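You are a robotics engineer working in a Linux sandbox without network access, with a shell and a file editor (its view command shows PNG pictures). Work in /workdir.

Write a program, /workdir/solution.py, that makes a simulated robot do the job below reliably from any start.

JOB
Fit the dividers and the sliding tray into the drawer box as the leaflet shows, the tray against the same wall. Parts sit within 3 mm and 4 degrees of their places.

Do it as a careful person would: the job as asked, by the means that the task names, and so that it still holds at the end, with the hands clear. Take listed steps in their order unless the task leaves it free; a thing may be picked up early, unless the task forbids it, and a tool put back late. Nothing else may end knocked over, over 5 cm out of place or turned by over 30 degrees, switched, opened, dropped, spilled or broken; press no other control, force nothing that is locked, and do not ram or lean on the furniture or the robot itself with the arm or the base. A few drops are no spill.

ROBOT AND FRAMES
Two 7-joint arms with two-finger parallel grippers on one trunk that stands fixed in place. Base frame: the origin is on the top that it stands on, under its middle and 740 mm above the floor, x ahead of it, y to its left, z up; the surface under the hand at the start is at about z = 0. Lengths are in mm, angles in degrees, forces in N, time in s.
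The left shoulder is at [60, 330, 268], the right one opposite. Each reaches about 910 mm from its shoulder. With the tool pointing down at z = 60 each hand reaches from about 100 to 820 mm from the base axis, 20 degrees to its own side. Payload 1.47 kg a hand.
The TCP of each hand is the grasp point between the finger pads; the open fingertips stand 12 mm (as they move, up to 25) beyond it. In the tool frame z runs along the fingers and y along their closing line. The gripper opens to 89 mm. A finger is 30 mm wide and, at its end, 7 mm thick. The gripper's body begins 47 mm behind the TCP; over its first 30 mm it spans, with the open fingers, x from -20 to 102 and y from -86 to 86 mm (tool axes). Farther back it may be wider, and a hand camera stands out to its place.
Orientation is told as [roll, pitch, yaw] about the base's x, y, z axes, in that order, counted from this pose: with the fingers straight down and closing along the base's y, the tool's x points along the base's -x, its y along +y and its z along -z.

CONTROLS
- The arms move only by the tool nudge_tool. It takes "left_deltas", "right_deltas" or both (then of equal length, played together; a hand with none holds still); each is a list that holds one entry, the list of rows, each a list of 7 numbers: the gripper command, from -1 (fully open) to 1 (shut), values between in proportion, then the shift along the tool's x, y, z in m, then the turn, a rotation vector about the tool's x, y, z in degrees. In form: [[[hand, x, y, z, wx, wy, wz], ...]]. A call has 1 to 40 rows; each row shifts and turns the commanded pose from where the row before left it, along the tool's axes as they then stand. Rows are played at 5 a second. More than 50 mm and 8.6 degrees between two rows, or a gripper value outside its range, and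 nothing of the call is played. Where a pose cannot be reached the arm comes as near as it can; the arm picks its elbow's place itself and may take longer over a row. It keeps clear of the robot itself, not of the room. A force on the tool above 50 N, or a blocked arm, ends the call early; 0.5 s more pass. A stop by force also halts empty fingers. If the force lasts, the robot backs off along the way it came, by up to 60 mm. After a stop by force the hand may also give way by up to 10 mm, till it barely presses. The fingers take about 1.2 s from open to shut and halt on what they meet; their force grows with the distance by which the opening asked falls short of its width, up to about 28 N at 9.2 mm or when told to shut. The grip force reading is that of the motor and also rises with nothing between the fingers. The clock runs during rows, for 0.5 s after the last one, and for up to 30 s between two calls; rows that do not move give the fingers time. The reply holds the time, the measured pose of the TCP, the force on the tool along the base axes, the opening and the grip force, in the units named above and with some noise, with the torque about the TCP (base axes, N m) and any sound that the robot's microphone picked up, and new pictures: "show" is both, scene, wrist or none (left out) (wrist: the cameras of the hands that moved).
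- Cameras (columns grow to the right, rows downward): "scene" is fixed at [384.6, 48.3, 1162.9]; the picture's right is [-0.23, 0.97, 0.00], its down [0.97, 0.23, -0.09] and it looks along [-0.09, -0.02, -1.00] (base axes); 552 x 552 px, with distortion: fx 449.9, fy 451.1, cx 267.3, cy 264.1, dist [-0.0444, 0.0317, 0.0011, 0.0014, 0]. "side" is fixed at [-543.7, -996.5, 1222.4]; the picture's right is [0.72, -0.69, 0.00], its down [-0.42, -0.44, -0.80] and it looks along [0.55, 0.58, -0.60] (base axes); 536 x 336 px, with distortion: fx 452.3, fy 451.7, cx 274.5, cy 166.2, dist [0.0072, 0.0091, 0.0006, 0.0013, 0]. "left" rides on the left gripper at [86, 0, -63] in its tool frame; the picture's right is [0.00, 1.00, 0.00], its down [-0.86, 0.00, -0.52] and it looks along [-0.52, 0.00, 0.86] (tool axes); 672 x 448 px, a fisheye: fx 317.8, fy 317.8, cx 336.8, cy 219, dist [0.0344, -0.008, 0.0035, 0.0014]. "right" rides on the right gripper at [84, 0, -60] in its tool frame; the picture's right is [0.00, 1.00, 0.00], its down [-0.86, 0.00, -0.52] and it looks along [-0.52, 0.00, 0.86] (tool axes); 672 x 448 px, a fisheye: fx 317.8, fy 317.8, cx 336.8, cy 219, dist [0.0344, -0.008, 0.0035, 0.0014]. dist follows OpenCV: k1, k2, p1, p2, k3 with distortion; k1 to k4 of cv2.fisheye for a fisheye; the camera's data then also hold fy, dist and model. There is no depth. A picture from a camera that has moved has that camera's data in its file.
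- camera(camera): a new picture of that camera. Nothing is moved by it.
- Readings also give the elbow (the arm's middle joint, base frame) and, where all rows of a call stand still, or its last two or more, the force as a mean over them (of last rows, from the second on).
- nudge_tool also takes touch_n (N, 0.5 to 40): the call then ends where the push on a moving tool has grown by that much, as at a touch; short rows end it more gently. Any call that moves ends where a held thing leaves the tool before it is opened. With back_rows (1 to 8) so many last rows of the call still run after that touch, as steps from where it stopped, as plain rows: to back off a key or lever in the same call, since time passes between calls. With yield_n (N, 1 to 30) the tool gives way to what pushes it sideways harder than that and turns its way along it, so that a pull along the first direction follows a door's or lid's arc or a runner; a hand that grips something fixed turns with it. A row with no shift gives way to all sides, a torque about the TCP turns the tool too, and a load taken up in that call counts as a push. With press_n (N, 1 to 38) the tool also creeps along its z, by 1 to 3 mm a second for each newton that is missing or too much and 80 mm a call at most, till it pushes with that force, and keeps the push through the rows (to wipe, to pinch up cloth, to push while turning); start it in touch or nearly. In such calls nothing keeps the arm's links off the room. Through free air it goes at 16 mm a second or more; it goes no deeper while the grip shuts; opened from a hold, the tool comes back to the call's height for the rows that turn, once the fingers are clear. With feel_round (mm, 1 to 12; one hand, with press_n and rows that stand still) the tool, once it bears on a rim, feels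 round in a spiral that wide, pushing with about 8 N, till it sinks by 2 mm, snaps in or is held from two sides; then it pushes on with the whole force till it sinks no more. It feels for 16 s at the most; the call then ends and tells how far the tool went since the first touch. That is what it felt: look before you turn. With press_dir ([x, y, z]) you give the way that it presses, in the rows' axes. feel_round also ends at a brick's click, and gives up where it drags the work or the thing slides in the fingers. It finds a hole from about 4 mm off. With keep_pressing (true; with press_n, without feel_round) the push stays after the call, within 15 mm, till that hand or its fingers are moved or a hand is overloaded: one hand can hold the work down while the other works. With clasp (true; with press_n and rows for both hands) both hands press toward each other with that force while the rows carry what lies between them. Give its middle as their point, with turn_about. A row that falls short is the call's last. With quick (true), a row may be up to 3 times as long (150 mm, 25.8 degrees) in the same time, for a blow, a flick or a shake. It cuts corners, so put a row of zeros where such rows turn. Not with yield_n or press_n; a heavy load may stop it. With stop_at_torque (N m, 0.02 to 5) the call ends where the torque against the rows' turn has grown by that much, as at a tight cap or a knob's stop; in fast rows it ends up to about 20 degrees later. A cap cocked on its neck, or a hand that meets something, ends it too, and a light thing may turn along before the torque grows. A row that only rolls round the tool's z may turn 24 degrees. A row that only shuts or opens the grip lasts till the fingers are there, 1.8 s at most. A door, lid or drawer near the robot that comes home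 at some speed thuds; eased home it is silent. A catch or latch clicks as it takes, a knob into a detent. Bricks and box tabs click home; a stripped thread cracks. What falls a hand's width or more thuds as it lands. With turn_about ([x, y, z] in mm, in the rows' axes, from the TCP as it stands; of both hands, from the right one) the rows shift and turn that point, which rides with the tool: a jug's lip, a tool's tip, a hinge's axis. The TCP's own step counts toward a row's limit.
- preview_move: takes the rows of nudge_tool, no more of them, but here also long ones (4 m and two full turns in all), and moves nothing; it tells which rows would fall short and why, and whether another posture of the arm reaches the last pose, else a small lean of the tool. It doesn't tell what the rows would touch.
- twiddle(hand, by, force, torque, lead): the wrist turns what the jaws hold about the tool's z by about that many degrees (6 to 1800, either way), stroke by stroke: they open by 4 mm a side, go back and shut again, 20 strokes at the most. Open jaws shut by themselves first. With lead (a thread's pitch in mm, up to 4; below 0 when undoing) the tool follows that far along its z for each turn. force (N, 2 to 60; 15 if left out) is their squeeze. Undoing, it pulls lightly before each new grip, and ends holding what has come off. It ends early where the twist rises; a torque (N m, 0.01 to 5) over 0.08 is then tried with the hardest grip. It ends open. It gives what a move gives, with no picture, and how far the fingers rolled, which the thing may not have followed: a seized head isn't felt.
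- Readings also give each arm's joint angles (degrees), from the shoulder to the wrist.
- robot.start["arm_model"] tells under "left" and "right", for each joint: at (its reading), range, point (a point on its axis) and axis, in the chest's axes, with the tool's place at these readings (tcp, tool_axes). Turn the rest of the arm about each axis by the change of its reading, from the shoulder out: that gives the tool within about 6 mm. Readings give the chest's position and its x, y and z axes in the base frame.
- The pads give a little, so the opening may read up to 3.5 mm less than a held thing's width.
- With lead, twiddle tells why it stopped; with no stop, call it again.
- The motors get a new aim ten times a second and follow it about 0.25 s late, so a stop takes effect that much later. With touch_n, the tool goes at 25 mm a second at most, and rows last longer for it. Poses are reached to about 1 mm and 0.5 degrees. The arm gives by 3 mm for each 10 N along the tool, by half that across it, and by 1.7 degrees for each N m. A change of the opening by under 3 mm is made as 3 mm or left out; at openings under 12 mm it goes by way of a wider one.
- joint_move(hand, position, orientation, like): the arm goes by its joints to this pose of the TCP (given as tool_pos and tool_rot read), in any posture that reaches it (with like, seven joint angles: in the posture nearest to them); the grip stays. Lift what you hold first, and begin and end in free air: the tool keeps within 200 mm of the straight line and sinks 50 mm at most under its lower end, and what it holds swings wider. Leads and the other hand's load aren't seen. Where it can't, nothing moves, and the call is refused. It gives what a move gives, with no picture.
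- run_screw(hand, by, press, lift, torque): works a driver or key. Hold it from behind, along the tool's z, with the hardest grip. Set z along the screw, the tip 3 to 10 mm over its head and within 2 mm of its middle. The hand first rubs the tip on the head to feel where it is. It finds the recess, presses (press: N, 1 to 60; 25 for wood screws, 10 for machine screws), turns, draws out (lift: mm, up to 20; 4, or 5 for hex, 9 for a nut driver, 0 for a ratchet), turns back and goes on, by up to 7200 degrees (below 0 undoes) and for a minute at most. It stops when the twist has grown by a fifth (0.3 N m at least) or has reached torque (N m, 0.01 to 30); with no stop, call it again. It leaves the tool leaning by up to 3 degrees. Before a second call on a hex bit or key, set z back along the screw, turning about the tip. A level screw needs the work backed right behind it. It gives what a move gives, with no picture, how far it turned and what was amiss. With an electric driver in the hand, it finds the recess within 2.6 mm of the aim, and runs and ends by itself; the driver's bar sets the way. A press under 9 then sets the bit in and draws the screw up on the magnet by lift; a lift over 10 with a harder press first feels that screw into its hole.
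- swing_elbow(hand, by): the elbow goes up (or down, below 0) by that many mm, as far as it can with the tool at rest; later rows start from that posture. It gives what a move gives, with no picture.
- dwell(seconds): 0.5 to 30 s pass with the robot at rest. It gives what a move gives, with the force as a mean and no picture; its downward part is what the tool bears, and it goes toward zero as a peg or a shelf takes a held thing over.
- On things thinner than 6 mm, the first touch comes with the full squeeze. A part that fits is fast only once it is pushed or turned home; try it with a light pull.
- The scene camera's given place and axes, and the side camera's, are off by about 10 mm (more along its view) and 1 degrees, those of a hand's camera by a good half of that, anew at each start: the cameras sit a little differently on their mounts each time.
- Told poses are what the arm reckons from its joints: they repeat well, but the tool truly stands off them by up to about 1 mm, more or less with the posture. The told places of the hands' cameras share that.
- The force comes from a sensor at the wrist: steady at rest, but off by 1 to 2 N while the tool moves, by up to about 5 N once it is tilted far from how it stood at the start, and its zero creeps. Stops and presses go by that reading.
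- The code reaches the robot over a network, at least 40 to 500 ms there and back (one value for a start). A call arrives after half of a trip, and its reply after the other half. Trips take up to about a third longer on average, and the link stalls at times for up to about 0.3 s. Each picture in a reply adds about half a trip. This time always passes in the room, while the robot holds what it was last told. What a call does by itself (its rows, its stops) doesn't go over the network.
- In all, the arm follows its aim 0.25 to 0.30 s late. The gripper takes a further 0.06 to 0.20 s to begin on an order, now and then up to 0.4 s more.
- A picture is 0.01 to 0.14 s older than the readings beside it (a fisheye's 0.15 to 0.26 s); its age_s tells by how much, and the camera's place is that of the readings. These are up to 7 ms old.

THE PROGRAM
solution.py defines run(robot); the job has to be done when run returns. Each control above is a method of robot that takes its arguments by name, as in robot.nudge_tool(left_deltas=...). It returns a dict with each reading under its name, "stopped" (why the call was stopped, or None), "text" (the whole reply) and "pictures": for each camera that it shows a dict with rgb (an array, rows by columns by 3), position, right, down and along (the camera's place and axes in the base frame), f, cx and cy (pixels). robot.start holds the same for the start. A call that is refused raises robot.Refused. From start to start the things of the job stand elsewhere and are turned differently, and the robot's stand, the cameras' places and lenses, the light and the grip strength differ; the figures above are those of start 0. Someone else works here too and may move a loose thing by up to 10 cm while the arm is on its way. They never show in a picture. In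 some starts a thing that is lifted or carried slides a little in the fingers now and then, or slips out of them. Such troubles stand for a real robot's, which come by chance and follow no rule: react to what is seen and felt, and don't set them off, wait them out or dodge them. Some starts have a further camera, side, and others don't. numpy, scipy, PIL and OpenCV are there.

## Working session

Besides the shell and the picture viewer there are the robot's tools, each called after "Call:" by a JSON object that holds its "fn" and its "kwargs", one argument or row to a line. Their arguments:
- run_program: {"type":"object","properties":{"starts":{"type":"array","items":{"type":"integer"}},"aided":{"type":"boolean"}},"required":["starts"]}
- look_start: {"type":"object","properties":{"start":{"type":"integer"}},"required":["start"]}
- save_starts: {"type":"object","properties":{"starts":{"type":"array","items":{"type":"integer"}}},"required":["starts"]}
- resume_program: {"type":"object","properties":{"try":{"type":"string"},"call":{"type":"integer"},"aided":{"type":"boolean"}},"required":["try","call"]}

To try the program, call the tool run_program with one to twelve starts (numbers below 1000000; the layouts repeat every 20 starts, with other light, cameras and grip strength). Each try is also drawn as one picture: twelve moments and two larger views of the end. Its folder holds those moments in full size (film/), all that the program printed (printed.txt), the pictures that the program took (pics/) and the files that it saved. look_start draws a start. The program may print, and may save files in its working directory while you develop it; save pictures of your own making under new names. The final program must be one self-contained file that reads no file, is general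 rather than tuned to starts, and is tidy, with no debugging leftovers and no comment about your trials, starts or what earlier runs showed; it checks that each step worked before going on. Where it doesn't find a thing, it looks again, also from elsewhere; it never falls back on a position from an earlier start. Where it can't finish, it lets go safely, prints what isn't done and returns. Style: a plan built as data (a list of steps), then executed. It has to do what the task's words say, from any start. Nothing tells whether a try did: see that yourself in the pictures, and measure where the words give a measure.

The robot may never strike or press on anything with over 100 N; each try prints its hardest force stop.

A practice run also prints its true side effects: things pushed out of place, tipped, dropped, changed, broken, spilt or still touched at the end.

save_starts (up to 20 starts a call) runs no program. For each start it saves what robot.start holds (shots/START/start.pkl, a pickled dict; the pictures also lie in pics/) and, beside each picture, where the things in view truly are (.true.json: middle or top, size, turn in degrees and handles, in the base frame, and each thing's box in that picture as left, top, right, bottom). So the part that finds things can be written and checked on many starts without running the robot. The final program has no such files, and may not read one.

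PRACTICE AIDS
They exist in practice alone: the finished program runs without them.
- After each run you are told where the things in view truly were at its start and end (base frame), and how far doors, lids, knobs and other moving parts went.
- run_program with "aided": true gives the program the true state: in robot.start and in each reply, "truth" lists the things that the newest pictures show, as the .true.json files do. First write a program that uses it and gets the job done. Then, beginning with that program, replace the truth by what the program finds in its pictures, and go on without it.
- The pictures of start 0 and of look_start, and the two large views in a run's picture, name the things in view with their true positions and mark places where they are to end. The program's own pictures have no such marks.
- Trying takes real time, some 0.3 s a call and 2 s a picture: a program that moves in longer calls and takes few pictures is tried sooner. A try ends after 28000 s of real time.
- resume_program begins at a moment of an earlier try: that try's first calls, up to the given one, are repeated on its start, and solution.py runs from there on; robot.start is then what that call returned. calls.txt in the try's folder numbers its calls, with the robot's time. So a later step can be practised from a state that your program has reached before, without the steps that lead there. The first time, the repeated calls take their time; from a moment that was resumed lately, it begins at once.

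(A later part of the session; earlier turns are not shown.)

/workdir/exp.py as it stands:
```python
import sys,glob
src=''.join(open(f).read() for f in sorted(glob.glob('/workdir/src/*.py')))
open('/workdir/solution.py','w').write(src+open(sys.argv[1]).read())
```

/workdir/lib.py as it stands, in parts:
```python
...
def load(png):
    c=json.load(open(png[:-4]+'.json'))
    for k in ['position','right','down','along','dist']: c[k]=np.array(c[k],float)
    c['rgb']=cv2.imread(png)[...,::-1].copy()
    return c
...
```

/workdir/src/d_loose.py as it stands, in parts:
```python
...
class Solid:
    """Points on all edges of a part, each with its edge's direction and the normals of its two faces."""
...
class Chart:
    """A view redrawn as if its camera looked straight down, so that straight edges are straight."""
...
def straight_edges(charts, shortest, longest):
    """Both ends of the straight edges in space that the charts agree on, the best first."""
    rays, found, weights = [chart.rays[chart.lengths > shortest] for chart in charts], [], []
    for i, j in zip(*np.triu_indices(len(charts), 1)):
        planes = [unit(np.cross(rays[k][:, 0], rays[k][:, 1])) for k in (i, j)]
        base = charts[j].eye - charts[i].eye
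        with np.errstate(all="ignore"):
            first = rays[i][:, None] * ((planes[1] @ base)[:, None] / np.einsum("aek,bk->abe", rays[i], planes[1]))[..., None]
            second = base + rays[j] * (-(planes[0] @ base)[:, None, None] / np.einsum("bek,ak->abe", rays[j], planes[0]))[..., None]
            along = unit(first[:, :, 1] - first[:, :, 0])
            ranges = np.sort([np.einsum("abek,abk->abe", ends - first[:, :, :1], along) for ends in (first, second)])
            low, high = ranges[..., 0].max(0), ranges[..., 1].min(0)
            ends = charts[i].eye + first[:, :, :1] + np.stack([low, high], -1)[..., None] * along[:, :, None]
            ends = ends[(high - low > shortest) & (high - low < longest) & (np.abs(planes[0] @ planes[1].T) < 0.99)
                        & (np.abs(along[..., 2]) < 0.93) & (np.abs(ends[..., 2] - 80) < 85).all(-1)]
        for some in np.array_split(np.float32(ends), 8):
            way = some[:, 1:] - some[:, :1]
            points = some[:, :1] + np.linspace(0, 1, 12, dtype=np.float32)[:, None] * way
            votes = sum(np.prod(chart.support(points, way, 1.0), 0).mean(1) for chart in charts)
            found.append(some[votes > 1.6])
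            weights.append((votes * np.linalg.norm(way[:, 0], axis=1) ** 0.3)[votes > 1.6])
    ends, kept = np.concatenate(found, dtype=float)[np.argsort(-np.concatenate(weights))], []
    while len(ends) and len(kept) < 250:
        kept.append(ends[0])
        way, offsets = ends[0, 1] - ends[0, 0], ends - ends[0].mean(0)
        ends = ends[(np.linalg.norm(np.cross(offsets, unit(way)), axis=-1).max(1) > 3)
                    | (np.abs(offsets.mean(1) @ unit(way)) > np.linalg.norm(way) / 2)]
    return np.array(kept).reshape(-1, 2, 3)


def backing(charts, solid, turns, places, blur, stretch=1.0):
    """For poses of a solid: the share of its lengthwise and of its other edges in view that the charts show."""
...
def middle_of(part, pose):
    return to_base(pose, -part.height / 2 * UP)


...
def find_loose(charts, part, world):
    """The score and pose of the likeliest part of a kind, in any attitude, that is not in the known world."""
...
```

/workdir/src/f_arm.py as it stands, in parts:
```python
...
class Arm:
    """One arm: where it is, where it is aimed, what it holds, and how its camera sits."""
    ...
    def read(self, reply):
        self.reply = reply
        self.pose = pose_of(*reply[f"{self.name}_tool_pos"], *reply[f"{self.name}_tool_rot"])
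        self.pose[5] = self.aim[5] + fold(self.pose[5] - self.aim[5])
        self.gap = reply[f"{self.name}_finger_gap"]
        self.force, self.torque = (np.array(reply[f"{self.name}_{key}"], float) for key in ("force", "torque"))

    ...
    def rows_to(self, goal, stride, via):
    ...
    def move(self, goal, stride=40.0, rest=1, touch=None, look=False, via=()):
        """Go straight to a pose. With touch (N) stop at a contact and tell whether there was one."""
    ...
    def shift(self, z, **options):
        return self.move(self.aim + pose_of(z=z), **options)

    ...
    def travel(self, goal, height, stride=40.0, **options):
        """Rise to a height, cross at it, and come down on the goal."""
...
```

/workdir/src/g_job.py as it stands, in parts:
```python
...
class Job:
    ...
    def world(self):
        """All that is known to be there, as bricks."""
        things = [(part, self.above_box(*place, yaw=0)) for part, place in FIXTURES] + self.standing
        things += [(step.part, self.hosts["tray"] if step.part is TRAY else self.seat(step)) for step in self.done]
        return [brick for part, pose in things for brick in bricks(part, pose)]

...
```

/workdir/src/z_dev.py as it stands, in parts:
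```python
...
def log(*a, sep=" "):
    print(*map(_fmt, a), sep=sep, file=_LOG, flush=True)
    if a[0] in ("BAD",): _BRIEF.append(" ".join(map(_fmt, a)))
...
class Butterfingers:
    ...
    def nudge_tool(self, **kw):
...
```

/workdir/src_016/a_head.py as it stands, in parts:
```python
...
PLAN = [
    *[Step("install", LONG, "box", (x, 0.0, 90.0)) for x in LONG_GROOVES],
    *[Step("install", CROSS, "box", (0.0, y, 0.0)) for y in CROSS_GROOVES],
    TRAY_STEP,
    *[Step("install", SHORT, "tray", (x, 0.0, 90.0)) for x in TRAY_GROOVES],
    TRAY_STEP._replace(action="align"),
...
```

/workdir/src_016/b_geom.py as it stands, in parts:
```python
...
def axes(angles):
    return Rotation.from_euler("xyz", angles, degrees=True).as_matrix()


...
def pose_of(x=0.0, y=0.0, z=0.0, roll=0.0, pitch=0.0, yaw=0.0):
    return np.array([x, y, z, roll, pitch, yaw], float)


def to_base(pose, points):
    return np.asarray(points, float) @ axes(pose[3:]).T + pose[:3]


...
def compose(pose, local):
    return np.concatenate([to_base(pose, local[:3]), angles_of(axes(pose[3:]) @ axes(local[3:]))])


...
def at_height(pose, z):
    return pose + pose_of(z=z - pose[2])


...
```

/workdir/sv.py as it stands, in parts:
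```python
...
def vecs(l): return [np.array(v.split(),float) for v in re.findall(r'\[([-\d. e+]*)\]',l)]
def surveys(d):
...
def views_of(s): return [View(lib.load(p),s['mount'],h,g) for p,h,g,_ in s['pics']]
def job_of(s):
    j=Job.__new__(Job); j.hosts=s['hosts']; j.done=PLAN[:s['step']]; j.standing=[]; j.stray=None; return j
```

```bash
cd /workdir && grep -E "^(LOOSE|loose|grip|DRAG|TROUBLE|=== step|calibrated|taken)" runs/022_start170/log.txt | cut -c1-200 | tail -22; for s in 164 171; do echo $s; grep -E "^(LOOSE|DRAG|TROUBLE|calibrated|taken)" runs/022_start$s/log.txt | cut -c1-220 | tail -22; done; ls runs/022_start170 runs/022_start170/film
```

```text
TROUBLE the part slipped out of the fingers
=== step 4 Step(action='install', part=Part(name='cross divider', length=248.0, width=6.0, height=45.0, stir=2.1, touch=2.6), host='box', place=(0.0, 28.0, 0.0))
TROUBLE the part slipped out of the fingers
loose 0.48 [533.93  55.73  97.65  -3.73   0.17 -90.14] lean 3.73 err [142.47 -74.2   26.2 ] 0.00 0
LOOSE 0.42 [532.35 238.17  10.46 174.21   0.16 -89.91] lean 174.20 err [163.62  67.11  -2.16] 0.00 0
loose 0.47 [516.97 -22.73 121.62  -4.09  -0.   -89.99] lean 4.09 err [135.36  31.27  56.18] 0.00 0
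LOOSE 0.46 [ 534.59 -169.35   65.83   -4.48   -1.33  -89.23] lean 4.67 err [152.84 -59.9    0.4 ] 0.00 0
loose 0.53 [389.31 131.43  71.07  -0.35  -0.25   0.21] lean 0.43 err [-0.59  1.29 -0.43] 0.00 0
LOOSE 0.54 [390.01 132.44  74.19  -0.06  -0.22   0.  ] lean 0.23 err [0.1  2.42 2.69] 0.00 0
calibrated [379.53 -25.96 104.     0.     0.    -0.18] 0.97 1.00 [-2.11  3.54  6.12 -0.5  -0.39  0.38]
loose 0.43 [ 566.38 -450.22    2.71  173.41   -0.14   90.84] lean 173.41 err [ 183.8  -340.31  -17.94] 0.00 0
LOOSE 0.45 [ 530.6  -286.11   68.48   -3.46   -1.45  -90.05] lean 3.75 err [ 149.25 -176.68    3.03] 0.00 0
loose 0.44 [533.39 256.69  58.34  -1.5    1.45 -90.06] lean 2.09 err [161.8   86.26   0.86] 0.00 0
LOOSE 0.72 [ 389.47  131.18   70.87    0.55    0.05 -179.89] lean 0.55 err [-0.51  0.96 -0.63] 0.00 0
grip None
TROUBLE there is no room to get hold of the cross divider
loose 0.54 [389.87 131.34  70.66  -0.15   0.29   0.07] lean 0.33 err [-0.24  1.28 -0.84] 0.00 0
LOOSE 0.56 [ 389.98  131.18   71.93    0.01   -0.17 -179.84] lean 0.17 err [-0.08  1.17  0.43] 0.00 0
loose 0.60 [ 389.21  131.43   71.89    0.2     0.37 -179.75] lean 0.42 err [-0.64  1.35  0.39] 0.00 0
LOOSE 0.60 [389.78 131.15  71.16  -0.29   0.23   0.12] lean 0.37 err [-0.3   1.04 -0.34] 0.00 0
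grip None
TROUBLE there is no room to get hold of the cross divider
164
TROUBLE the part slipped out of the fingers
LOOSE 0.67 [386.18  99.33 120.25   0.04  -9.89   0.44] lean 9.89 err [ 0.27 -0.64 -0.48] -90.00 10
taken top [-0.39 -0.27  0.54  0.03 -0.19  0.06] 7.90
LOOSE 0.76 [ 360.37 -493.57   36.05   -0.58   -0.26 -179.68] lean 0.63 err [ 0.29 -0.39  0.05] -90.00 0
taken top [-0.06  0.12  0.34  0.38  0.26  0.09] 7.90
TROUBLE the part slipped out of the fingers
TROUBLE the right hand was stopped
LOOSE 0.87 [ 382.65 -179.69   15.02   92.01    0.25 -167.88] lean 92.01 err [ 0.79 -0.34  0.55] 12.00 90
DRAG [ 385.76 -194.24   44.08    0.      0.    102.12] (array([  3.15, -14.67,   0.  ,   0.  ,   0.  ,   0.  ]), array([  3.15, -14.67,   0.  ,   0.  ,   0.  ,   0.  ]))
LOOSE 0.87 [ 383.92 -180.95   15.11   91.87    0.6  -168.25] lean 91.87 err [ 0.97 -0.63  0.6 ] 11.00 90
DRAG [ 386.92 -195.54   44.09    0.      0.    101.75] (array([  3.06, -14.69,   0.  ,   0.  ,   0.  ,   0.  ]), array([  3.06, -14.69,   0.  ,   0.  ,   0.  ,   0.  ]))
LOOSE 0.87 [ 386.03 -181.52   15.2    92.42    0.8  -168.57] lean 92.42 err [ 0.99 -0.21  0.83] 11.00 90
DRAG [ 388.92 -196.09   44.46    0.      0.    101.43] (array([  2.97, -14.7 ,   0.  ,   0.  ,   0.  ,   0.  ]), array([  2.97, -14.7 ,   0.  ,   0.  ,   0.  ,   0.  ]))
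LOOSE 0.86 [ 392.31 -211.97   16.02   87.7    -0.56   11.37] lean 87.70 err [ 0.36 -0.28  0.42] 11.00 90
DRAG [ 389.31 -197.16   44.02    0.      0.    101.37] (array([  2.96, -14.71,   0.  ,   0.  ,   0.  ,   0.  ]), array([  2.96, -14.71,   0.  ,   0.  ,   0.  ,   0.  ]))
LOOSE 0.86 [ 388.97 -184.27   14.83   92.39    0.24 -168.89] lean 92.39 err [0.86 0.02 0.45] 11.00 90
DRAG [ 391.82 -198.86   44.08    0.      0.    101.11] (array([  2.89, -14.72,   0.  ,   0.  ,   0.  ,   0.  ]), array([  2.89, -14.72,   0.  ,   0.  ,   0.  ,   0.  ]))
LOOSE 0.87 [ 394.55 -218.64   16.15   87.52   -0.39   11.29] lean 87.52 err [0.62 0.06 0.5 ] 11.00 90
DRAG [ 391.58 -203.82   44.15    0.      0.    101.29] (array([  2.94, -14.71,   0.  ,   0.  ,   0.  ,   0.  ]), array([  2.94, -14.71,   0.  ,   0.  ,   0.  ,   0.  ]))
LOOSE 0.87 [ 397.06 -228.43   16.32   87.5    -0.24   10.81] lean 87.50 err [ 0.25 -0.7   0.67] 11.00 90
taken edges [-0.56  0.22  0.84  0.4   0.17  0.28] 30.10
TROUBLE the part slipped out of the fingers
171
DRAG [ 394.12 -188.18   43.73    0.      0.    102.29] (array([  3.19, -14.66,   0.  ,   0.  ,   0.  ,   0.  ]), array([  3.19, -14.66,   0.  ,   0.  ,   0.  ,   0.  ]))
LOOSE 0.88 [ 393.66 -172.88   15.54   89.63   -0.38 -167.72] lean 89.63 err [-0.15 -0.53  0.45] 12.00 90
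DRAG [ 396.87 -187.55   43.54    0.      0.    102.28] (array([  5.96, -27.36,   0.  ,   0.  ,   0.  ,   0.  ]), array([  5.96, -27.36,   0.  ,   0.  ,   0.  ,   0.  ]))
LOOSE 0.86 [ 392.18 -173.     16.14  -88.93    0.31   12.06] lean 88.93 err [ 0.31 -0.67  0.86] 12.00 90
DRAG [ 395.34 -187.72   44.13    0.      0.    102.06] (array([  5.85, -27.38,   0.  ,   0.  ,   0.  ,   0.  ]), array([  5.85, -27.38,   0.  ,   0.  ,   0.  ,   0.  ]))
TROUBLE the right hand was stopped
LOOSE 0.86 [ 400.89 -203.76   15.87   89.11    0.34   12.25] lean 89.11 err [-0.29 -1.1   0.64] 12.00 90
DRAG [ 397.71 -189.05   43.87    0.      0.    102.25] (array([  5.94, -27.36,   0.  ,   0.  ,   0.  ,   0.  ]), array([  5.94, -27.36,   0.  ,   0.  ,   0.  ,   0.  ]))
LOOSE 0.87 [ 395.21 -177.69   15.94   89.36   -0.25 -168.04] lean 89.36 err [-0.68 -0.36  0.77] 12.00 90
DRAG [ 398.34 -192.39   43.94    0.      0.    101.96] (array([  3.11, -14.67,   0.  ,   0.  ,   0.  ,   0.  ]), array([  3.11, -14.67,   0.  ,   0.  ,   0.  ,   0.  ]))
LOOSE 0.87 [ 402.39 -207.61   15.52   90.33    0.26   11.91] lean 90.33 err [-0.71 -0.93  0.6 ] 12.00 90
DRAG [ 399.31 -192.95   43.69    0.      0.    101.91] (array([  3.09, -14.68,   0.  ,   0.  ,   0.  ,   0.  ]), array([  3.09, -14.68,   0.  ,   0.  ,   0.  ,   0.  ]))
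LOOSE 0.88 [ 332.32 -219.26   15.25   90.59    0.41   12.11] lean 90.59 err [ 0.18 -0.59  0.4 ] 12.00 90
taken edges [-0.45 -0.33  0.5   0.09  0.11 -0.31] 29.90
LOOSE 0.65 [356.53 512.76  30.44   0.27  -0.08 179.96] lean 0.28 err [-1.49 -0.31  0.44] -180.00 0
taken top [0.54 0.18 0.62 0.03 0.28 0.04] 6.00
TROUBLE the part slipped out of the fingers
TROUBLE the part slipped out of the fingers
LOOSE 0.64 [403.9  -45.14  56.68 -84.5  -44.1  -97.99] lean 86.06 err [-0.03 -1.05  0.65] 82.00 94
taken edges [-0.   -0.17  0.63 -0.26  0.01 -0.15] 29.70
LOOSE 0.67 [355.41 514.1   30.13   0.48   0.39 179.76] lean 0.61 err [-1.49 -1.03  0.13] 0.00 180
taken top [ 0.3  -0.28 -0.57  0.02 -0.09  0.04] 6.00
runs/022_start170:
calls.txt
film
film.png
log.txt
pics
printed.txt
solution.py

runs/022_start170/film:
00_0s.png
01_22s.png
02_60s.png
03_88s.png
04_113s.png
05_149s.png
06_212s.png
07_268s.png
08_351s.png
09_460s.png
10_638s.png
11_717s.png
```

```bash
cd /workdir && cp -r src src_022 && cat > f9.py <<'EOF'
from sv import *
import sys,time,sv
from multiprocessing import Pool
cv2.setNumThreads(1)
def work(s):
    j=job_of(s); step=PLAN[s['step']]; world=j.world()
    c=np.mean([h[:2] for _,h,_,_ in s['pics']],0)-(20,0)
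    t=time.time(); charts=[Chart(v,np.array([*c,50.]),world) for v in views_of(s)]
    score,pose=find_loose(charts,step.part,world)
    return '%s %d c=%s  new %.2f %s | old %s  %.0fs'%(s['name'],s['step'],c.round(),score,pose,' '.join(s['line'].split()[:10]),time.time()-t)
if __name__=='__main__':
    S=[s for n in sys.argv[2:] for s in list(surveys(glob.glob(f'runs/{n}')[0])) if s['step']==int(sys.argv[1])][:12]
    with Pool(2) as p:
        for r in p.imap(work,S): print(r,flush=True)
EOF
sed -i 's/& (np.abs(along\[..., 2\]) < 0.93) & /\& (np.abs(along[..., 2]) < 0.998) \& /' src/d_loose.py && grep -n "0.998" src/d_loose.py && python3 f9.py 7 022_start172; tail -30 runs/022_start172/printed.txt
```

```text
94:                        & (np.abs(along[..., 2]) < 0.998) & (np.abs(ends[..., 2] - 80) < 85).all(-1)]
172 7 c=[324.  14.]  new 0.51 [ 322.75  -49.73   67.66  -21.23   86.63 -109.85] | old loose 0.39 [ 296.25 -134.8 70.15 89.62 0.44 -0.95] lean  7s
172 7 c=[381. -25.]  new 0.50 [ 530.83 -266.67   42.11   -0.6    -3.27  -90.  ] | old loose 0.44 [527.53 28.17 94.32 0.41 0.36 -89.92] lean 0.54  25s
172 7 c=[402.  28.]  new 0.44 [524.6  -12.36  92.71 -76.58 -79.51 -14.45] | old LOOSE 0.51 [534.55 171.09 41.45 -5.17 -0.01 -90.04] lean 5.17  25s
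172 7 c=[381. 205.]  new 0.51 [528.24   2.91  71.74  29.46 -85.91  60.74] | old loose 0.54 [528.97 -33.14 69.55 -2.89 36.23 -90.98] lean 36.33  12s
172 7 c=[402. -24.]  new 0.58 [ 323.89  -18.54   66.15   77.55  -89.02 -165.01] | old LOOSE 0.42 [540.05 52.24 78.05 -5.09 -0.1 -89.49] lean 5.09  17s
172 7 c=[ 381. -255.]  new 0.70 [ 441.06 -363.64   42.29   -2.55   -1.59  179.51] | old loose 0.52 [ 547.2 -456.42 29.41 4.1 0.98 -89.83] lean  6s
172 7 c=[ 402. -456.]  new 0.67 [ 371.66 -403.3    41.96    0.32   -0.28  179.79] | old LOOSE 0.47 [ 548.88 -506.56 28.19 1.22 -1.01 89.92] lean  6s
172 7 c=[381. 425.]  new 0.47 [533.48 175.57  43.68  -0.6   -3.06 -90.14] | old loose 0.48 [533.48 255.11 41.17 -0.78 -0.4 -90.07] lean 0.88  5s
172 7 c=[402. 255.]  new 0.46 [533.81  53.72  67.71  -6.05  30.07 -92.65] | old LOOSE 0.46 [535.24 306.82 42.58 -5.67 0.44 -89.78] lean 5.69  6s
172 7 c=[ 381. -475.]  new 0.68 [ 371.65 -403.37   41.36   -0.44    0.31   -0.02] | old loose 0.46 [ 532.99 -368.85 43.26 0.26 -0.69 89.94] lean  6s
172 7 c=[ 402. -369.]  new 0.71 [ 371.13 -403.41   41.75   -2.43    0.24  179.94] | old LOOSE 0.47 [ 548.85 -482.87 32.75 1.3 -2.95 89.53] lean  6s
172 7 c=[324.  14.]  new 0.37 [ 296.75 -104.76   69.87   90.8    -0.24  179.08] | old loose 0.35 [ 296.01 -142.34 160.74 90.26 -43.24 0.14] lean  6s
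mode 3
sliding tray: the sliding tray is no longer where it was
sliding tray: the part slipped out of the fingers
tray divider: the part slipped out of the fingers
tray divider: no tray divider was found
tray divider: no tray divider was found
FAILED 7

clock 1323.7
```

```bash
cd /workdir && cat > g1.py <<'EOF'
from sv import *
rows=[]
for d in sorted(glob.glob('runs/01[6-9]_start*')+glob.glob('runs/02*_start*')):
    prev=None
    for l in open(d+'/log.txt'):
        w=l.split()
        if l.startswith('=== step'): step=int(w[2])
        if w and w[0]=='loose' and 'lean' in w: prev=(float(w[1]),vecs(l))
        elif w and w[0]=='LOOSE' and 'lean' in w and prev:
            v=vecs(l); part=PLAN[step].part
            dist=np.linalg.norm(middle_of(part,v[0])-middle_of(part,prev[1][0]))
            err=np.linalg.norm(v[1]) if len(v)>1 else np.nan
            rows.append((d[5:],step,prev[0],float(w[1]),dist,err,v[0]))
for r in sorted(rows,key=lambda r:r[3]):
    if r[3]<0.62 or r[5]>6: print('%s %d %.2f %.2f dist %.1f err %.1f %s'%r)
print(len(rows))
EOF
python3 g1.py
```

```text
022_start169 7 0.46 0.40 dist 135.9 err 129.1 [298.45 -28.95  73.41  82.72  -0.17  -1.01]
022_start167 8 0.42 0.42 dist 111.5 err 285.2 [537.45 395.27  41.95  -6.28   0.42 -89.95]
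022_start169 7 0.44 0.42 dist 16.9 err 11.4 [322.24 101.06  99.32  11.41  -0.76  90.28]
022_start170 4 0.48 0.42 dist 187.2 err 176.9 [532.35 238.17  10.46 174.21   0.16 -89.91]
022_start172 7 0.54 0.42 dist 77.4 err 231.0 [540.05  52.24  78.05  -5.09  -0.1  -89.49]
022_start172 7 0.54 0.42 dist 51.0 err 177.0 [ 544.   -508.21   33.24   -0.99    1.37  -90.28]
022_start167 8 0.45 0.43 dist 166.0 err 180.0 [538.44 232.4   42.44  -7.37   2.59 -89.28]
022_start169 7 0.43 0.43 dist 23.7 err 9.8 [322.57 102.33 100.36   5.53  -0.35  90.27]
022_start169 7 0.44 0.43 dist 16.8 err 10.1 [322.78 102.34 100.57   8.36   0.24  90.74]
022_start173 9 0.45 0.43 dist 252.4 err 2.9 [356.15 516.74  27.62   2.01   1.31   0.5 ]
022_start167 8 0.42 0.44 dist 88.0 err 217.5 [538.1  306.65  49.17   6.89   0.46  89.93]
022_start169 7 0.46 0.44 dist 20.4 err 5.8 [323.39 116.07 102.57  -1.46   4.12 -90.7 ]
022_start172 7 0.49 0.44 dist 112.6 err 95.6 [ 531.16 -398.     46.74   -3.09    1.41  -90.32]
022_start169 7 0.53 0.45 dist 87.5 err 163.6 [ 535.4  -337.74   41.42   -6.15    1.69  -89.42]
022_start170 4 0.43 0.45 dist 168.6 err 231.3 [ 530.6  -286.11   68.48   -3.46   -1.45  -90.05]
022_start169 7 0.53 0.46 dist 195.9 err 221.7 [540.08  55.6   85.38  -5.46  30.49 -92.17]
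022_start169 7 0.51 0.46 dist 42.9 err 203.8 [ 555.57 -439.64   34.26   -0.63    0.29   88.99]
022_start170 4 0.47 0.46 dist 158.3 err 164.2 [ 534.59 -169.35   65.83   -4.48   -1.33  -89.23]
022_start172 7 0.48 0.46 dist 51.9 err 401.4 [535.24 306.82  42.58  -5.67   0.44 -89.78]
022_start172 7 0.44 0.46 dist 235.2 err 119.7 [ 532.66 -286.88   52.38    2.57    0.32   89.9 ]
022_start167 8 0.47 0.47 dist 209.0 err 187.2 [ 537.49 -214.57   44.05   -6.58    4.24  -90.98]
022_start172 7 0.52 0.47 dist 50.2 err 178.9 [ 548.88 -506.56   28.19    1.22   -1.01   89.92]
022_start172 7 0.46 0.47 dist 115.0 err 160.0 [ 548.85 -482.87   32.75    1.3    -2.95   89.53]
022_start169 7 0.54 0.48 dist 164.2 err 173.5 [ 535.46 -294.47   42.69   -6.63    1.92  -90.32]
022_start167 8 0.55 0.50 dist 36.0 err 190.3 [ 552.63 -363.25   36.51    0.59    0.01  -90.51]
022_start173 7 0.46 0.50 dist 111.7 err 188.2 [ 536.07 -150.64   40.85    5.59    0.34   89.8 ]
022_start169 7 0.42 0.51 dist 134.6 err 211.8 [533.31 125.94 137.55  -8.92  -0.09 -89.76]
022_start169 7 0.49 0.51 dist 153.3 err 198.3 [ 556.39 -424.24   33.94   -0.32    0.23  -91.04]
022_start172 7 0.44 0.51 dist 152.4 err 295.1 [534.55 171.09  41.45  -5.17  -0.01 -90.04]
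022_start172 7 0.51 0.51 dist 225.5 err 332.0 [534.16 222.39  42.51  -5.35  -0.91 -89.92]
022_start172 7 0.42 0.51 dist 181.3 err 212.3 [531.72   6.08  51.92   5.15  -1.83  90.37]
022_start173 7 0.53 0.51 dist 175.1 err 178.1 [ 551.85 -452.41   27.73   -0.32    0.5    88.56]
022_start167 8 0.51 0.52 dist 76.3 err 193.8 [ 550.   -246.82   81.99    0.23   27.49  -89.86]
022_start167 8 0.47 0.52 dist 210.2 err 186.5 [ 537.37 -214.55   42.15   -6.58   -0.37  -89.83]
022_start167 8 0.51 0.52 dist 203.5 err 193.8 [ 549.01 -382.83   44.28   -0.25   -0.92  -90.52]
022_start173 7 0.52 0.52 dist 1.1 err 1.2 [ 355.5  -466.96   28.84   -0.99    1.53  179.56]
022_start173 7 0.45 0.52 dist 266.9 err 655.6 [534.41 334.94  42.06  -4.55   0.72 -89.93]
022_start167 8 0.44 0.53 dist 209.0 err 181.6 [534.85  72.35  59.42  -5.55   2.28 -90.16]
022_start170 4 0.53 0.54 dist 3.4 err 3.6 [390.01 132.44  74.19  -0.06  -0.22   0.  ]
022_start167 8 0.52 0.55 dist 57.4 err 216.5 [ 552.66 -422.69   31.43   -0.87   -0.9    90.03]
022_start167 8 0.54 0.55 dist 58.3 err 191.0 [ 552.64 -364.73   32.67    0.82    0.22  -90.14]
022_start167 8 0.53 0.55 dist 59.4 err 191.4 [ 553.08 -364.71   32.81   -0.81   -0.3    89.65]
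022_start170 4 0.54 0.56 dist 1.3 err 1.2 [ 389.98  131.18   71.93    0.01   -0.17 -179.84]
022_start173 7 0.48 0.56 dist 65.9 err 149.2 [ 553.7  -411.72   32.37   -1.39    0.21  -91.41]
022_start173 7 0.47 0.59 dist 215.4 err 1.3 [ 355.2  -466.88   29.01   -0.91    0.39   -0.31]
022_start170 4 0.60 0.60 dist 0.9 err 1.1 [389.78 131.15  71.16  -0.29   0.23   0.12]
022_start168 7 0.60 0.61 dist 0.5 err 1.0 [ 353.67 -465.35   29.23   -0.11    0.08    0.05]
108
```

```bash
cd /workdir && cat > g2.py <<'EOF'
from sv import *
import sys,time,pickle
from multiprocessing import Pool
cv2.setNumThreads(1)
def runs_on(charts,solid,part,pose):
    places=to_base(pose,[(s*(part.length/2+22),0,0) for s in (1,-1)])
    return backing(charts,solid,[axes(pose[3:])]*2,places,1.0,30/part.length)[0]
def work(s):
    j=job_of(s); step=PLAN[s['step']]; world=j.world(); v=vecs(s['line'])
    if len(v)<2: return
    c=np.mean([h[:2] for _,h,_,_ in s['pics']],0)-(20,0)
    charts=[Chart(w,np.array([*c,50.]),world) for w in views_of(s)]; solid=Solid(step.part); pose=v[0]
    b=[x[0] for x in backing(charts,solid,[axes(pose[3:])],[pose[:3]],1.0)]
    return dict(name=s['name'],step=s['step'],kind=s['line'].split()[0],score=float(s['line'].split()[1]),err=np.linalg.norm(v[1]),pose=pose,b=b,on=runs_on(charts,solid,step.part,pose))
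if __name__=='__main__':
    S=[s for d in sorted(glob.glob('runs/01[67]_start*')+glob.glob('runs/022_start*')) for s in surveys(d)]
    print(len(S))
    with Pool(2) as p: R=[r for r in p.map(work,S,1) if r]
    pickle.dump(R,open('tmp/g2.pkl','wb'))
    for r in sorted(R,key=lambda r:(r['err']>6,r['score'])): print(r['name'],r['step'],r['kind'],'%.2f err %.0f  b %.2f %.2f on %s'%(r['score'],r['err'],*r['b'],r['on']))
EOF
time python3 g2.py > tmp/g2.txt; awk 'NR==1 || ($4<0.68) || $6>6' tmp/g2.txt | column -c 200 | head -150
```

```text
Still running in the background as job /tmp/bash_jobs.1000/1182428f9944 (pid 17963).
```

```bash
cd /workdir && for s in 164 171; do grep -A7 -E "^DRAG" runs/022_start$s/log.txt | grep -v "^--" | cut -c1-260 | awk '/^DRAG/{k=0} {k++; if(k==1||k>=5) print}' | sed 's/  */ /g' | cut -c1-240 | head -30; done; grep calibrated runs/022_start164/log.txt runs/022_start171/log.txt
```

```text
DRAG [ 385.76 -194.24 44.08 0. 0. 102.12] (array([ 3.15, -14.67, 0. , 0. , 0. , 0. ]), array([ 3.15, -14.67, 0. , 0. , 0. , 0. ]))
 . r [ 385.76 -194.24 54.08 0. 0. 102.12] err [ 0.64 -0.16 -0.48 0.1 0.1 0.08] f [ 0.3 0.8 -0.1] [-0.12 0.06 0.02] gap 0.00 t 796.00 
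 . r [ 386.08 -194.32 23.84 0.05 0.05 102.16] err [-0.18 0.42 18.36 -0.05 0.05 0.04] f [-0.4 0.6 1.1] [-0.08 0.05 0.02] gap 0.00 t 797.80 stopped in row 6 (right hand): the force on the tool changed by as much as was asked; the 
 . r [ 389.05 -208.57 40.7 0. 0.1 102.2 ] err [-5.35 13.87 1.6 0. 0. 0. ] f [-1.1 0.5 5.2] [-0.14 0.08 0.05] gap 0.00 t 799.20 stopped in row 2 (right hand): the force on the tool changed by as much as was asked; the 
 . r [ 383.7 -194.7 264. 0. 0.1 102.2] err [-1.5 -1.3 -1.3 -0.5 -0.1 0.3] f [-0.1 0.5 0. ] [-0.07 0. 0.01] gap 88.70 t 801.30 
DRAG [ 386.92 -195.54 44.09 0. 0. 101.75] (array([ 3.06, -14.69, 0. , 0. , 0. , 0. ]), array([ 3.06, -14.69, 0. , 0. , 0. , 0. ]))
 . r [ 386.92 -195.54 54.09 0. 0. 101.75] err [-0.32 0.14 0.41 0.1 -0.2 0.05] f [ 0.4 1. -0.1] [-0.15 0.07 0.02] gap 0.00 t 855.00 
 . r [ 386.76 -195.47 24.29 0.05 -0.1 101.78] err [-0.26 0.47 18.01 0.05 -0.1 0.02] f [0. 1.2 0.6] [-0.16 0.03 0.02] gap 0.00 t 856.90 stopped in row 6 (right hand): the force on the tool changed by as much as was asked; the 
 . r [ 389.56 -209.69 40.8 0.1 -0.2 101.8 ] err [-2.76 12.99 1.5 -0.1 0.1 0. ] f [0.8 1.2 3.3] [-0.18 0. 0.03] gap 0.00 t 858.40 stopped in row 3 (right hand): the force on the tool changed by as much as was asked; the 
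 . r [ 386.8 -196.7 264. 0. -0.1 101.8] err [-1.4 -0.8 -2.5 0.1 0.1 0. ] f [ 0.4 1.1 -0.1] [-0.18 0.06 0.01] gap 88.70 t 860.40 
DRAG [ 388.92 -196.09 44.46 0. 0. 101.43] (array([ 2.97, -14.7 , 0. , 0. , 0. , 0. ]), array([ 2.97, -14.7 , 0. , 0. , 0. , 0. ]))
 . r [ 388.92 -196.09 54.46 0. 0. 101.43] err [ 0.18 -0.01 0.34 0. 0. 0.27] f [0.2 1.2 0. ] [-0.17 0.04 0.02] gap 0.00 t 914.30 
 . r [ 389.01 -196.1 24.63 0. 0. 101.57] err [ 0.19 -0.2 17.67 0. 0. 0.13] f [0.1 1.5 0.5] [-0.23 0.02 0.02] gap 0.00 t 916.20 stopped in row 6 (right hand): the force on the tool changed by as much as was asked; the 
 . r [ 392.17 -211. 40.8 0. 0. 101.7 ] err [-2.97 13.3 1.7 0. 0. 0. ] f [-0.7 1.3 3.4] [-0.16 0.09 0. ] gap 0.00 t 917.80 stopped in row 3 (right hand): the force on the tool changed by as much as was asked; the 
 . r [ 389.2 -197.7 264. 0. 0. 101.7] err [-0.2 -0.9 -1.7 0. -0.1 -0.1] f [ 0.7 1.1 -0.3] [-0.16 0.11 0.02] gap 88.40 t 919.70 
DRAG [ 389.31 -197.16 44.02 0. 0. 101.37] (array([ 2.96, -14.71, 0. , 0. , 0. , 0. ]), array([ 2.96, -14.71, 0. , 0. , 0. , 0. ]))
 . r [ 389.31 -197.16 54.02 0. 0. 101.37] err [-0.81 -0.54 -0.12 -0.1 -0.1 0.03] f [0.1 1.3 0. ] [-0.21 0.02 0.01] gap 0.00 t 977.10 
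 . r [ 388.9 -197.43 23.96 -0.05 -0.05 101.38] err [ 0.6 0.23 18.24 -0.05 -0.05 0.02] f [-0.7 1.5 0.5] [-0.21 -0.06 0.02] gap 0.00 t 979.00 stopped in row 6 (right hand): the force on the tool changed by as much as was asked; the 
 . r [ 392.46 -211.91 40.7 -0.1 -0.1 101.4 ] err [ 0.74 12.71 1.6 0.1 0.1 -0.1 ] f [-0.9 1.4 3.8] [-0.19 0.01 0.01] gap 0.00 t 981.20 stopped in row 4 (right hand): the force on the tool changed by as much as was asked; the 
 . r [ 393.2 -199.2 264. 0. 0. 101.3] err [-0.6 0. -2.1 -0.2 0.1 0. ] f [-0.2 1.4 0.1] [-0.21 -0.02 0.01] gap 88.40 t 983.10 
DRAG [ 391.82 -198.86 44.08 0. 0. 101.11] (array([ 2.89, -14.72, 0. , 0. , 0. , 0. ]), array([ 2.89, -14.72, 0. , 0. , 0. , 0. ]))
 . r [ 391.82 -198.86 54.08 0. 0. 101.11] err [-0.02 0.46 0.22 0. 0. -0.01] f [-0.2 1.6 -0.3] [-0.24 -0.02 0.01] gap 0.00 t 1038.20 
 . r [ 391.81 -198.63 24.19 0. 0. 101.11] err [-0.31 -0.07 18.31 0. 0. -0.01] f [-0.4 1.2 0.5] [-0.23 -0.04 0.01] gap 0.00 t 1040.20 stopped in row 6 (right hand): the force on the tool changed by as much as was asked; the 
 . r [ 394.39 -213.42 41. 0. 0. 101.1 ] err [-3.39 9.02 1.4 0. 0. 0. ] f [-1.5 1.9 3.6] [-0.21 -0.03 0.01] gap 0.00 t 1043.70 stopped in row 6 (right hand): the force on the tool changed by as much as was asked; the 
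 . r [ 391. -204.4 264. 0. 0. 101.1] err [-0.3 -0.1 -2. 0.1 -0.1 -0.1] f [-0.2 1.3 -0.8] [-0.2 -0.02 0.01] gap 88.40 t 1045.60 
DRAG [ 391.58 -203.82 44.15 0. 0. 101.29] (array([ 2.94, -14.71, 0. , 0. , 0. , 0. ]), array([ 2.94, -14.71, 0. , 0. , 0. , 0. ]))
 . r [ 391.58 -203.82 54.15 0. 0. 101.29] err [ 0.12 0.52 -0.15 0. 0.1 0.01] f [ 0. 1.8 -0.1] [-0.28 0.01 0.02] gap 0.00 t 1103.00 
 . r [ 391.64 -203.56 24.07 0. 0.05 101.29] err [ 0.26 0.46 18.13 0. 0.05 -0.09] f [0. 1.6 0.2] [-0.28 0.02 0.02] gap 0.00 t 1105.00 stopped in row 6 (right hand): the force on the tool changed by as much as was asked; the 
 . r [ 394.84 -217.81 40.7 0. 0.1 101.2 ] err [-2.14 1.91 1.6 0. -0.4 0.1 ] f [-0.4 2.6 3.8] [-0.3 -0.03 0.03] gap 0.00 t 1110.80 stopped in row 12 (right hand): the force on the tool changed by as much as was asked; the
 . r [ 392.7 -215.9 264. 0. -0.3 101.3] err [-0.3 -0.5 -1.9 -0.3 0.2 0.1] f [ 0. 1.7 -0.1] [-0.25 0. 0.01] gap 88.70 t 1112.90 
DRAG [ 394.12 -188.18 43.73 0. 0. 102.29] (array([ 3.19, -14.66, 0. , 0. , 0. , 0. ]), array([ 3.19, -14.66, 0. , 0. , 0. , 0. ]))
 . r [ 394.12 -188.18 53.73 0. 0. 102.29] err [-0.52 -0.22 -0.03 0. 0.1 -0.09] f [0.5 0.1 0.2] [-0.02 0.09 0. ] gap 0.00 t 808.90 
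 . r [ 393.86 -188.29 23.72 0. 0.05 102.25] err [-0.16 -0.11 18.58 0. 0.15 -0.05] f [ 0.5 -0.2 0.7] [-0.02 0.08 0. ] gap 0.00 t 811.00 stopped in row 6 (right hand): the force on the tool changed by as much as was asked; the 
 . r [ 396.89 -203.06 40.8 0. 0.2 102.2 ] err [ 1.41 14.86 1.3 -0.1 -0.1 0. ] f [ 1. -0.7 3. ] [-0.01 0.06 0.01] gap 0.00 t 812.50 stopped in row 2 (right hand): the force on the tool changed by as much as was asked; the 
 . r [ 398.3 -188.2 264. -0.1 0.1 102.2] err [-0.4 -0.3 -0.6 -0.2 -0.2 0.3] f [0.5 0.2 0.3] [-0.03 0.09 0. ] gap 88.80 t 814.60 
DRAG [ 396.87 -187.55 43.54 0. 0. 102.28] (array([ 5.96, -27.36, 0. , 0. , 0. , 0. ]), array([ 5.96, -27.36, 0. , 0. , 0. , 0. ]))
 . r [ 396.87 -187.55 53.54 0. 0. 102.28] err [ 0.93 -0.45 0.26 0.2 0.1 0.12] f [0.2 0.1 0.1] [-0.03 0.04 0.01] gap 0.00 t 877.60 
 . r [ 397.34 -187.77 23.67 0.1 0.05 102.34] err [ 0.06 0.07 18.63 0.1 0.05 0.06] f [0.3 0.4 0.9] [0.01 0.06 0. ] gap 0.00 t 879.70 stopped in row 6 (right hand): the force on the tool changed by as much as was asked; the 
 . r [ 403.36 -215.06 40.8 0.2 0.1 102.4 ] err [-8.16 26.26 1.4 -0.7 0.1 -0.3 ] f [ 0.3 -1.6 4. ] [ 0.01 0.11 -0.01] gap 0.00 t 881.30 stopped in row 2 (right hand): the force on the tool changed by as much as was asked; the 
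 . r [ 395.2 -188.8 264. -0.5 0.2 102.1] err [ 0.4 -0.2 -1.5 0.2 -0.3 0.1] f [ 0.7 0.2 -0.1] [-0.04 0.1 0.01] gap 88.80 t 883.50 
DRAG [ 395.34 -187.72 44.13 0. 0. 102.06] (array([ 5.85, -27.38, 0. , 0. , 0. , 0. ]), array([ 5.85, -27.38, 0. , 0. , 0. , 0. ]))
 . r [ 395.34 -187.72 54.13 0. 0. 102.06] err [ 0.26 -0.48 0.07 0. 0.1 0.14] f [ 0.3 -0.1 0. ] [0.01 0.05 0.01] gap 0.00 t 947.90 
 . r [ 395.47 -187.96 24.17 0. 0.05 102.13] err [ 0.23 0.06 17.93 -0.1 0.05 0.07] f [0.4 0.2 0.7] [-0.05 0.07 0.01] gap 0.00 t 950.00 stopped in row 6 (right hand): the force on the tool changed by as much as was asked; the 
 . r [ 401.55 -215.28 40.6 -0.1 0.1 102.2 ] err [-2.15 23.78 1.6 0.3 0. 0. ] f [ 0.5 -0.1 0.1] [0.01 0.08 0.01] gap 0.00 t 952.30 stopped in row 4 (right hand): the force on the tool passed its limit at 50 N (the reading
TROUBLE the right hand was stopped
DRAG [ 397.71 -189.05 43.87 0. 0. 102.25] (array([ 5.94, -27.36, 0. , 0. , 0. , 0. ]), array([ 5.94, -27.36, 0. , 0. , 0. , 0. ]))
 . r [ 397.71 -189.05 53.87 0. 0. 102.25] err [ 0.39 -0.35 -0.57 0.1 0. -0.25] f [0.7 0. 0.6] [0. 0.11 0.01] gap 0.00 t 1027.90 
 . r [ 397.91 -189.23 23.58 0.05 0. 102.12] err [ 0.09 -0.37 18.62 0.05 0. -0.12] f [0.6 0.1 0.9] [-0.02 0.08 0.01] gap 0.00 t 1030.00 stopped in row 6 (right hand): the force on the tool changed by as much as was asked; the 
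 . r [ 403.94 -216.96 40.7 0.1 0. 102. ] err [-3.54 23.16 1.6 -0.1 0. 0. ] f [-0.2 0.8 4.5] [ 0.01 0.12 -0.01] gap 0.00 t 1032.30 stopped in row 4 (right hand): the force on the tool changed by as much as was asked; the 
 . r [ 400.4 -193.8 264. 0. 0. 102. ] err [ 0.3 -0.7 -2. 0.1 -0.3 -0.1] f [ 0.6 -0.1 0.1] [0. 0.1 0. ] gap 88.80 t 1034.50 
DRAG [ 398.34 -192.39 43.94 0. 0. 101.96] (array([ 3.11, -14.67, 0. , 0. , 0. , 0. ]), array([ 3.11, -14.67, 0. , 0. , 0. , 0. ]))
 . r [ 398.34 -192.39 53.94 0. 0. 101.96] err [-0.54 -0.31 -0.24 -0.1 -0.3 0.14] f [0.2 0.1 0.6] [-0.02 0.04 0.01] gap 0.00 t 1094.10 
 . r [ 398.07 -192.54 23.82 -0.05 -0.15 102.03] err [ 0.23 0.34 18.58 -0.05 -0.15 0.07] f [0.5 0.3 1. ] [-0.04 0.08 0.01] gap 0.00 t 1096.20 stopped in row 6 (right hand): the force on the tool changed by as much as was asked; the 
 . r [ 401.41 -206.87 40.9 -0.1 -0.3 102.1 ] err [-1.41 13.87 1.4 -0.2 0.1 0. ] f [1.8 0.4 3. ] [-0.06 0.06 0.03] gap 0.00 t 1098.10 stopped in row 3 (right hand): the force on the tool changed by as much as was asked; the 
 . r [ 400. -193. 264. -0.3 -0.2 102.1] err [ 0.4 -1. -1.8 0.2 -0.1 -0.1] f [0.5 0. 0.4] [-0.01 0.09 0.01] gap 88.30 t 1100.20 
DRAG [ 399.31 -192.95 43.69 0. 0. 101.91] (array([ 3.09, -14.68, 0. , 0. , 0. , 0. ]), array([ 3.09, -14.68, 0. , 0. , 0. , 0. ]))
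 . r [ 399.31 -192.95 53.69 0. 0. 101.91] err [ 0.49 0.35 0.41 0.2 -0.1 -0.11] f [0.3 0. 0.3] [-0.01 0.06 0. ] gap 0.00 t 1161.80 
 . r [ 399.55 -192.77 23.89 0.1 -0.05 101.85] err [ 0.25 -0.33 12.51 0.1 0.05 -0.05] f [-0.1 -0.2 1.4] [0.01 0.06 0.01] gap 0.00 t 1164.20 stopped in row 8 (right hand): the force on the tool changed by as much as was asked; the 
 . r [ 402.89 -207.78 34.9 0.2 0. 101.8 ] err [-2.59 12.58 1.4 -0.4 0. 0. ] f [ 1.2 -0.2 3.1] [0. 0.1 0.01] gap 0.00 t 1166.50 stopped in row 4 (right hand): the force on the tool changed by as much as was asked; the 
 . r [ 400.3 -195.2 264. -0.2 0. 101.8] err [-0.2 -1.3 -1.3 0.2 -0.1 -0.1] f [0.4 0.3 0.1] [-0.04 0.07 0.01] gap 88.80 t 1168.70 
runs/022_start164/log.txt:calibrated [380.86  23.35 104.01   0.     0.     0.11] 0.96 0.97 [ 0.7  -5.97  7.81  0.41  0.2  -0.39]
runs/022_start164/log.txt:calibrated [383.06  23.19 103.99   0.     0.     0.23] 0.96 0.95 [-9.59 -4.23 -0.27 -0.3   0.55 -0.03]
runs/022_start171/log.txt:calibrated [379.89  23.78 104.03   0.     0.     0.07] 0.99 0.99 [ 3.1  -1.45  0.91  0.09  0.28  0.25]
runs/022_start171/log.txt:calibrated [380.61  23.12 103.99   0.     0.     0.06] 1.00 1.00 [ 4.54  4.14 -2.    0.32 -0.06 -0.46]
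```

```bash
cd /workdir && for r in 018 019 020 021; do echo $r; grep -A12 'log("DRAG"' runs/${r}_start157/solution.py | head -9; done; grep -n "795\.\|794\.\|793\.\|792\.\|791\.\|790\.\|79[6-9]\." runs/022_start164/calls.txt | head; cat tmp/g2.txt | head -3
```

```text
018
        log("DRAG", hand, shifts)  #dev
        arm.grip = 1.0
        arm.travel(hand + pose_of(z=70), HIGH, rest=0)
        if not arm.move(hand + pose_of(z=10), stride=8, touch=5) and arm.shift(-30, stride=3, touch=4):
            pressing = arm.aim - pose_of(z=0.8)
            any(arm.move(pressing + shift, stride=3, touch=9) for shift in shifts)
        self.stray = arm.pose.copy()

    def recover(self, step):
019
        log("DRAG", hand, shifts)  #dev
        arm.grip = 1.0
        arm.travel(hand + pose_of(z=70), HIGH, rest=0)
        if not arm.move(hand + pose_of(z=10), stride=8, touch=5) and arm.shift(-30, stride=3, touch=4):
            pressing = arm.aim - pose_of(z=0.8)
            arm.move(pressing + shifts[0], stride=30, rest=0)
            arm.move(pressing + shifts[1], stride=30, rest=0)
        self.stray = arm.pose.copy()

020
        log("DRAG", hand, shifts)  #dev
        arm.grip = 1.0
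        arm.travel(hand + pose_of(z=70), HIGH, rest=0)
        if not arm.move(hand + pose_of(z=10), stride=8, touch=5) and arm.shift(-30, stride=3, touch=4):
            pressing = arm.aim - pose_of(z=0.8)
            arm.move(pressing + shifts[0], stride=30, rest=0)
            arm.move(pressing + shifts[1], stride=30, rest=0)
        self.stray = arm.pose.copy()

021
        log("DRAG", hand, shifts)  #dev
        arm.grip = 1.0
        arm.travel(hand + pose_of(z=70), HIGH, rest=0)
        if not arm.move(hand + pose_of(z=10), stride=8, touch=5) and arm.shift(-30, stride=3, touch=4):
            pressing = arm.aim - pose_of(z=0.8)
            arm.move(pressing + shifts[0], stride=30, rest=0)
            arm.move(pressing + shifts[1], stride=30, rest=0)
        self.stray = arm.pose.copy()

328:328 791.1 s nudge_tool
329:329 792.6 s nudge_tool
330:330 796.0 s nudge_tool
331:331 797.8 s nudge_tool
332:332 799.2 s nudge_tool
779
```

```bash
cd /workdir && cat > ex/e24.py <<'EOF'
def run(robot):
    arm = Arm(robot, "right", -1) if "arm_model" in robot.start else None
    arm.grip = 1.0
    def where():
        r = robot.camera(camera="right")
        T = [t for t in r["truth"] if t["name"] == "tray divider"]
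        t = min(T, key=lambda t: np.linalg.norm(np.array(t["centre"])[:2] - arm.pose[:2]))
        return np.array(t["centre"]), t["yaw"]
    def up():
        arm.move(at_height(arm.pose, 120)); 
    def rub(yaw, shift, n, stride=3, pitch=0):
        up(); c, y = where()
        hand = compose(pose_of(*c[:2], c[2] + 3, yaw=y % 180 + yaw), pose_of(pitch=pitch))
        hand = compose(hand, pose_of(z=25))
        arm.travel(hand + pose_of(z=10), 120); arm.shift(-30, stride=3, touch=3)
        start = arm.pose.copy(); goal = arm.aim + pose_of(*to_base(pose_of(yaw=y % 180), shift))
        rows = [[1.0] + [0.0] * 6] * 3 + arm.rows_to(goal, stride, ())
        r = robot.nudge_tool(right_deltas=[rows], press_n=n, show="none")
        arm.read(r); arm.aim = arm.pose.copy(); f = arm.force; moved = arm.pose - start
        up(); c2, y2 = where()
        print("yaw", yaw, "shift", shift, "n", n, "hand", moved[:3], "f", f, "part", c2 - c, y2 - y, (r["stopped"] or "")[:80])
    rub(90, (0, -15, 0), 3)
    rub(90, (0, -15, 0), 6)
    rub(90, (20, 0, 0), 3)
    rub(90, (0, -20, 0), 3, pitch=15)
    rub(0, (0, -15, 0), 3)
    rub(0, (-20, 0, 0), 3)
    rub(90, (0, 25, 0), 2, stride=5)
    rub(90, (0, 15, 0), 10, stride=2)
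EOF
python3 exp.py ex/e24.py
```

```text
(no output)
```

Call:
{"fn": "resume_program", "kwargs": {
  "try": "022_start164",
  "call": 330,
  "aided": true
}}

```text
start 164: the program ran to its end; ended at 888 s after 64 calls; force stops 0; side effects: none; picture: runs/023_start164/film.png
truly, at the start (base frame, mm): long divider middle [371.0, 293.0, 35.0], turned 0.0 degrees; long divider middle [371.0, 401.0, 35.0], turned 0.0 degrees; cross divider middle [371.0, 221.0, 35.0], turned 0.0 degrees; cross divider middle [371.0, 257.0, 35.0], turned 0.0 degrees; cross divider middle [371.0, 329.0, 35.0], turned 0.0 degrees; cross divider middle [371.0, 365.0, 35.0], turned 0.0 degrees; sliding tray middle [371.0, -221.0, 30.0], turned -90.0 degrees; tray divider middle [301.0, -314.0, 27.0], turned 0.0 degrees; tray divider middle [441.0, -314.0, 27.0], turned 0.0 degrees; tray divider middle [371.0, -354.0, 27.0], turned 0.0 degrees; drawer box middle [371.0, 24.0, 62.0], turned -90.0 degrees; drawer kit board middle [371.0, 24.0, 13.0], turned -90.0 degrees; carton leaflet middle [676.0, 195.0, 133.0], turned 90.0 degrees; drawer leaflet middle [645.0, -311.0, 133.0], turned -91.0 degrees
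truly, at the end (base frame, mm): long divider middle [343.0, 23.0, 43.0], turned -90.0 degrees; long divider middle [423.0, 23.0, 43.0], turned -90.0 degrees; cross divider middle [383.0, 107.0, 43.0], turned 0.0 degrees; cross divider middle [383.0, -60.0, 43.0], turned 0.0 degrees; cross divider middle [383.0, -4.0, 43.0], turned 0.0 degrees; cross divider middle [383.0, 51.0, 43.0], turned 0.0 degrees; sliding tray middle [382.0, 111.0, 83.0], turned -90.0 degrees; tray divider middle [301.0, -314.0, 27.0], turned 0.0 degrees; tray divider middle [398.0, -206.0, 15.0], turned 12.0 degrees; tray divider middle [371.0, -354.0, 27.0], turned 0.0 degrees; drawer box middle [373.0, 23.0, 62.0], turned -90.0 degrees; drawer kit board middle [371.0, 24.0, 13.0], turned -90.0 degrees; drawer leaflet middle [645.0, -311.0, 133.0], turned -91.0 degrees; label feeder middle [834.0, -155.0, 38.0], turned 90.0 degrees
yaw 90 shift (0, -15, 0) n 3 hand [  3.2 -14.8   0.6] f [-0.1  0.8 -0.1] part [ 4. -3.  0.] 0.0 
yaw 90 shift (0, -15, 0) n 6 hand [  4.7 -12.8   0.2] f [-1.3  3.9  8. ] part [  5. -10.   0.] 0.0 
yaw 90 shift (20, 0, 0) n 3 hand [20.1  4.2  0.2] f [-1.7  0.5  3.7] part [13.  5.  0.] 0.0 
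yaw 90 shift (0, -20, 0) n 3 hand [  4.6 -20.8   0. ] f [0.2 1.2 0.5] part [ 5. -9.  0.] 0.0 
yaw 0 shift (0, -15, 0) n 3 hand [  3.8 -14.1   0.2] f [-1.   2.7  4.2] part [  3. -12.   0.] 0.0 
yaw 0 shift (-20, 0, 0) n 3 hand [-19.9  -4.2  -0.2] f [1.5 1.2 2.9] part [-15.  -3.   0.] 0.0 
yaw 90 shift (0, 25, 0) n 2 hand [-5.5 23.7  0. ] f [1.1 0.5 2.1] part [-2.  7.  0.] 0.0 
yaw 90 shift (0, 15, 0) n 10 hand [-0.9 13.1 -0.2] f [-1.3 -3.6 12. ] part [ 0. 13.  0.] 0.0
```

```bash
cd /workdir && python3 - <<'EOF'
import pickle,numpy as np
R=pickle.load(open('tmp/g2.pkl','rb'))
T=[r for r in R if r['err']<6]; F=[r for r in R if r['err']>20]
print(len(T),len(F))
for name,f in (('raw',lambda r:r['score']),('min',lambda r:r['score']*(1-min(r['on'])/r['b'][0])),('mean',lambda r:r['score']*(1-0.7*np.mean(r['on'])/r['b'][0])),('mean1',lambda r:r['score']*(1-np.mean(r['on']))),('max',lambda r:r['score']*(1-0.7*max(r['on'])))):
    t=np.sort([f(r) for r in T]); g=np.sort([f(r) for r in F])[::-1]
    print(name,'true low',t[:14].round(2),'false high',g[:14].round(2))
f=lambda r:r['score']*(1-np.mean(r['on']))
for r in sorted(T,key=f)[:14]: print('T',r['name'],r['step'],r['kind'],r['score'],np.round(r['b'],2),r['on'].round(2),r['pose'].round())
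for r in sorted(F,key=f)[::-1][:14]: print('F',r['name'],r['step'],r['kind'],r['score'],np.round(r['b'],2),r['on'].round(2),r['pose'].round(),round(r['err']))
EOF
```

```text
Traceback (most recent call last):
  File "<stdin>", line 2, in <module>
FileNotFoundError: [Errno 2] No such file or directory: 'tmp/g2.pkl'
```

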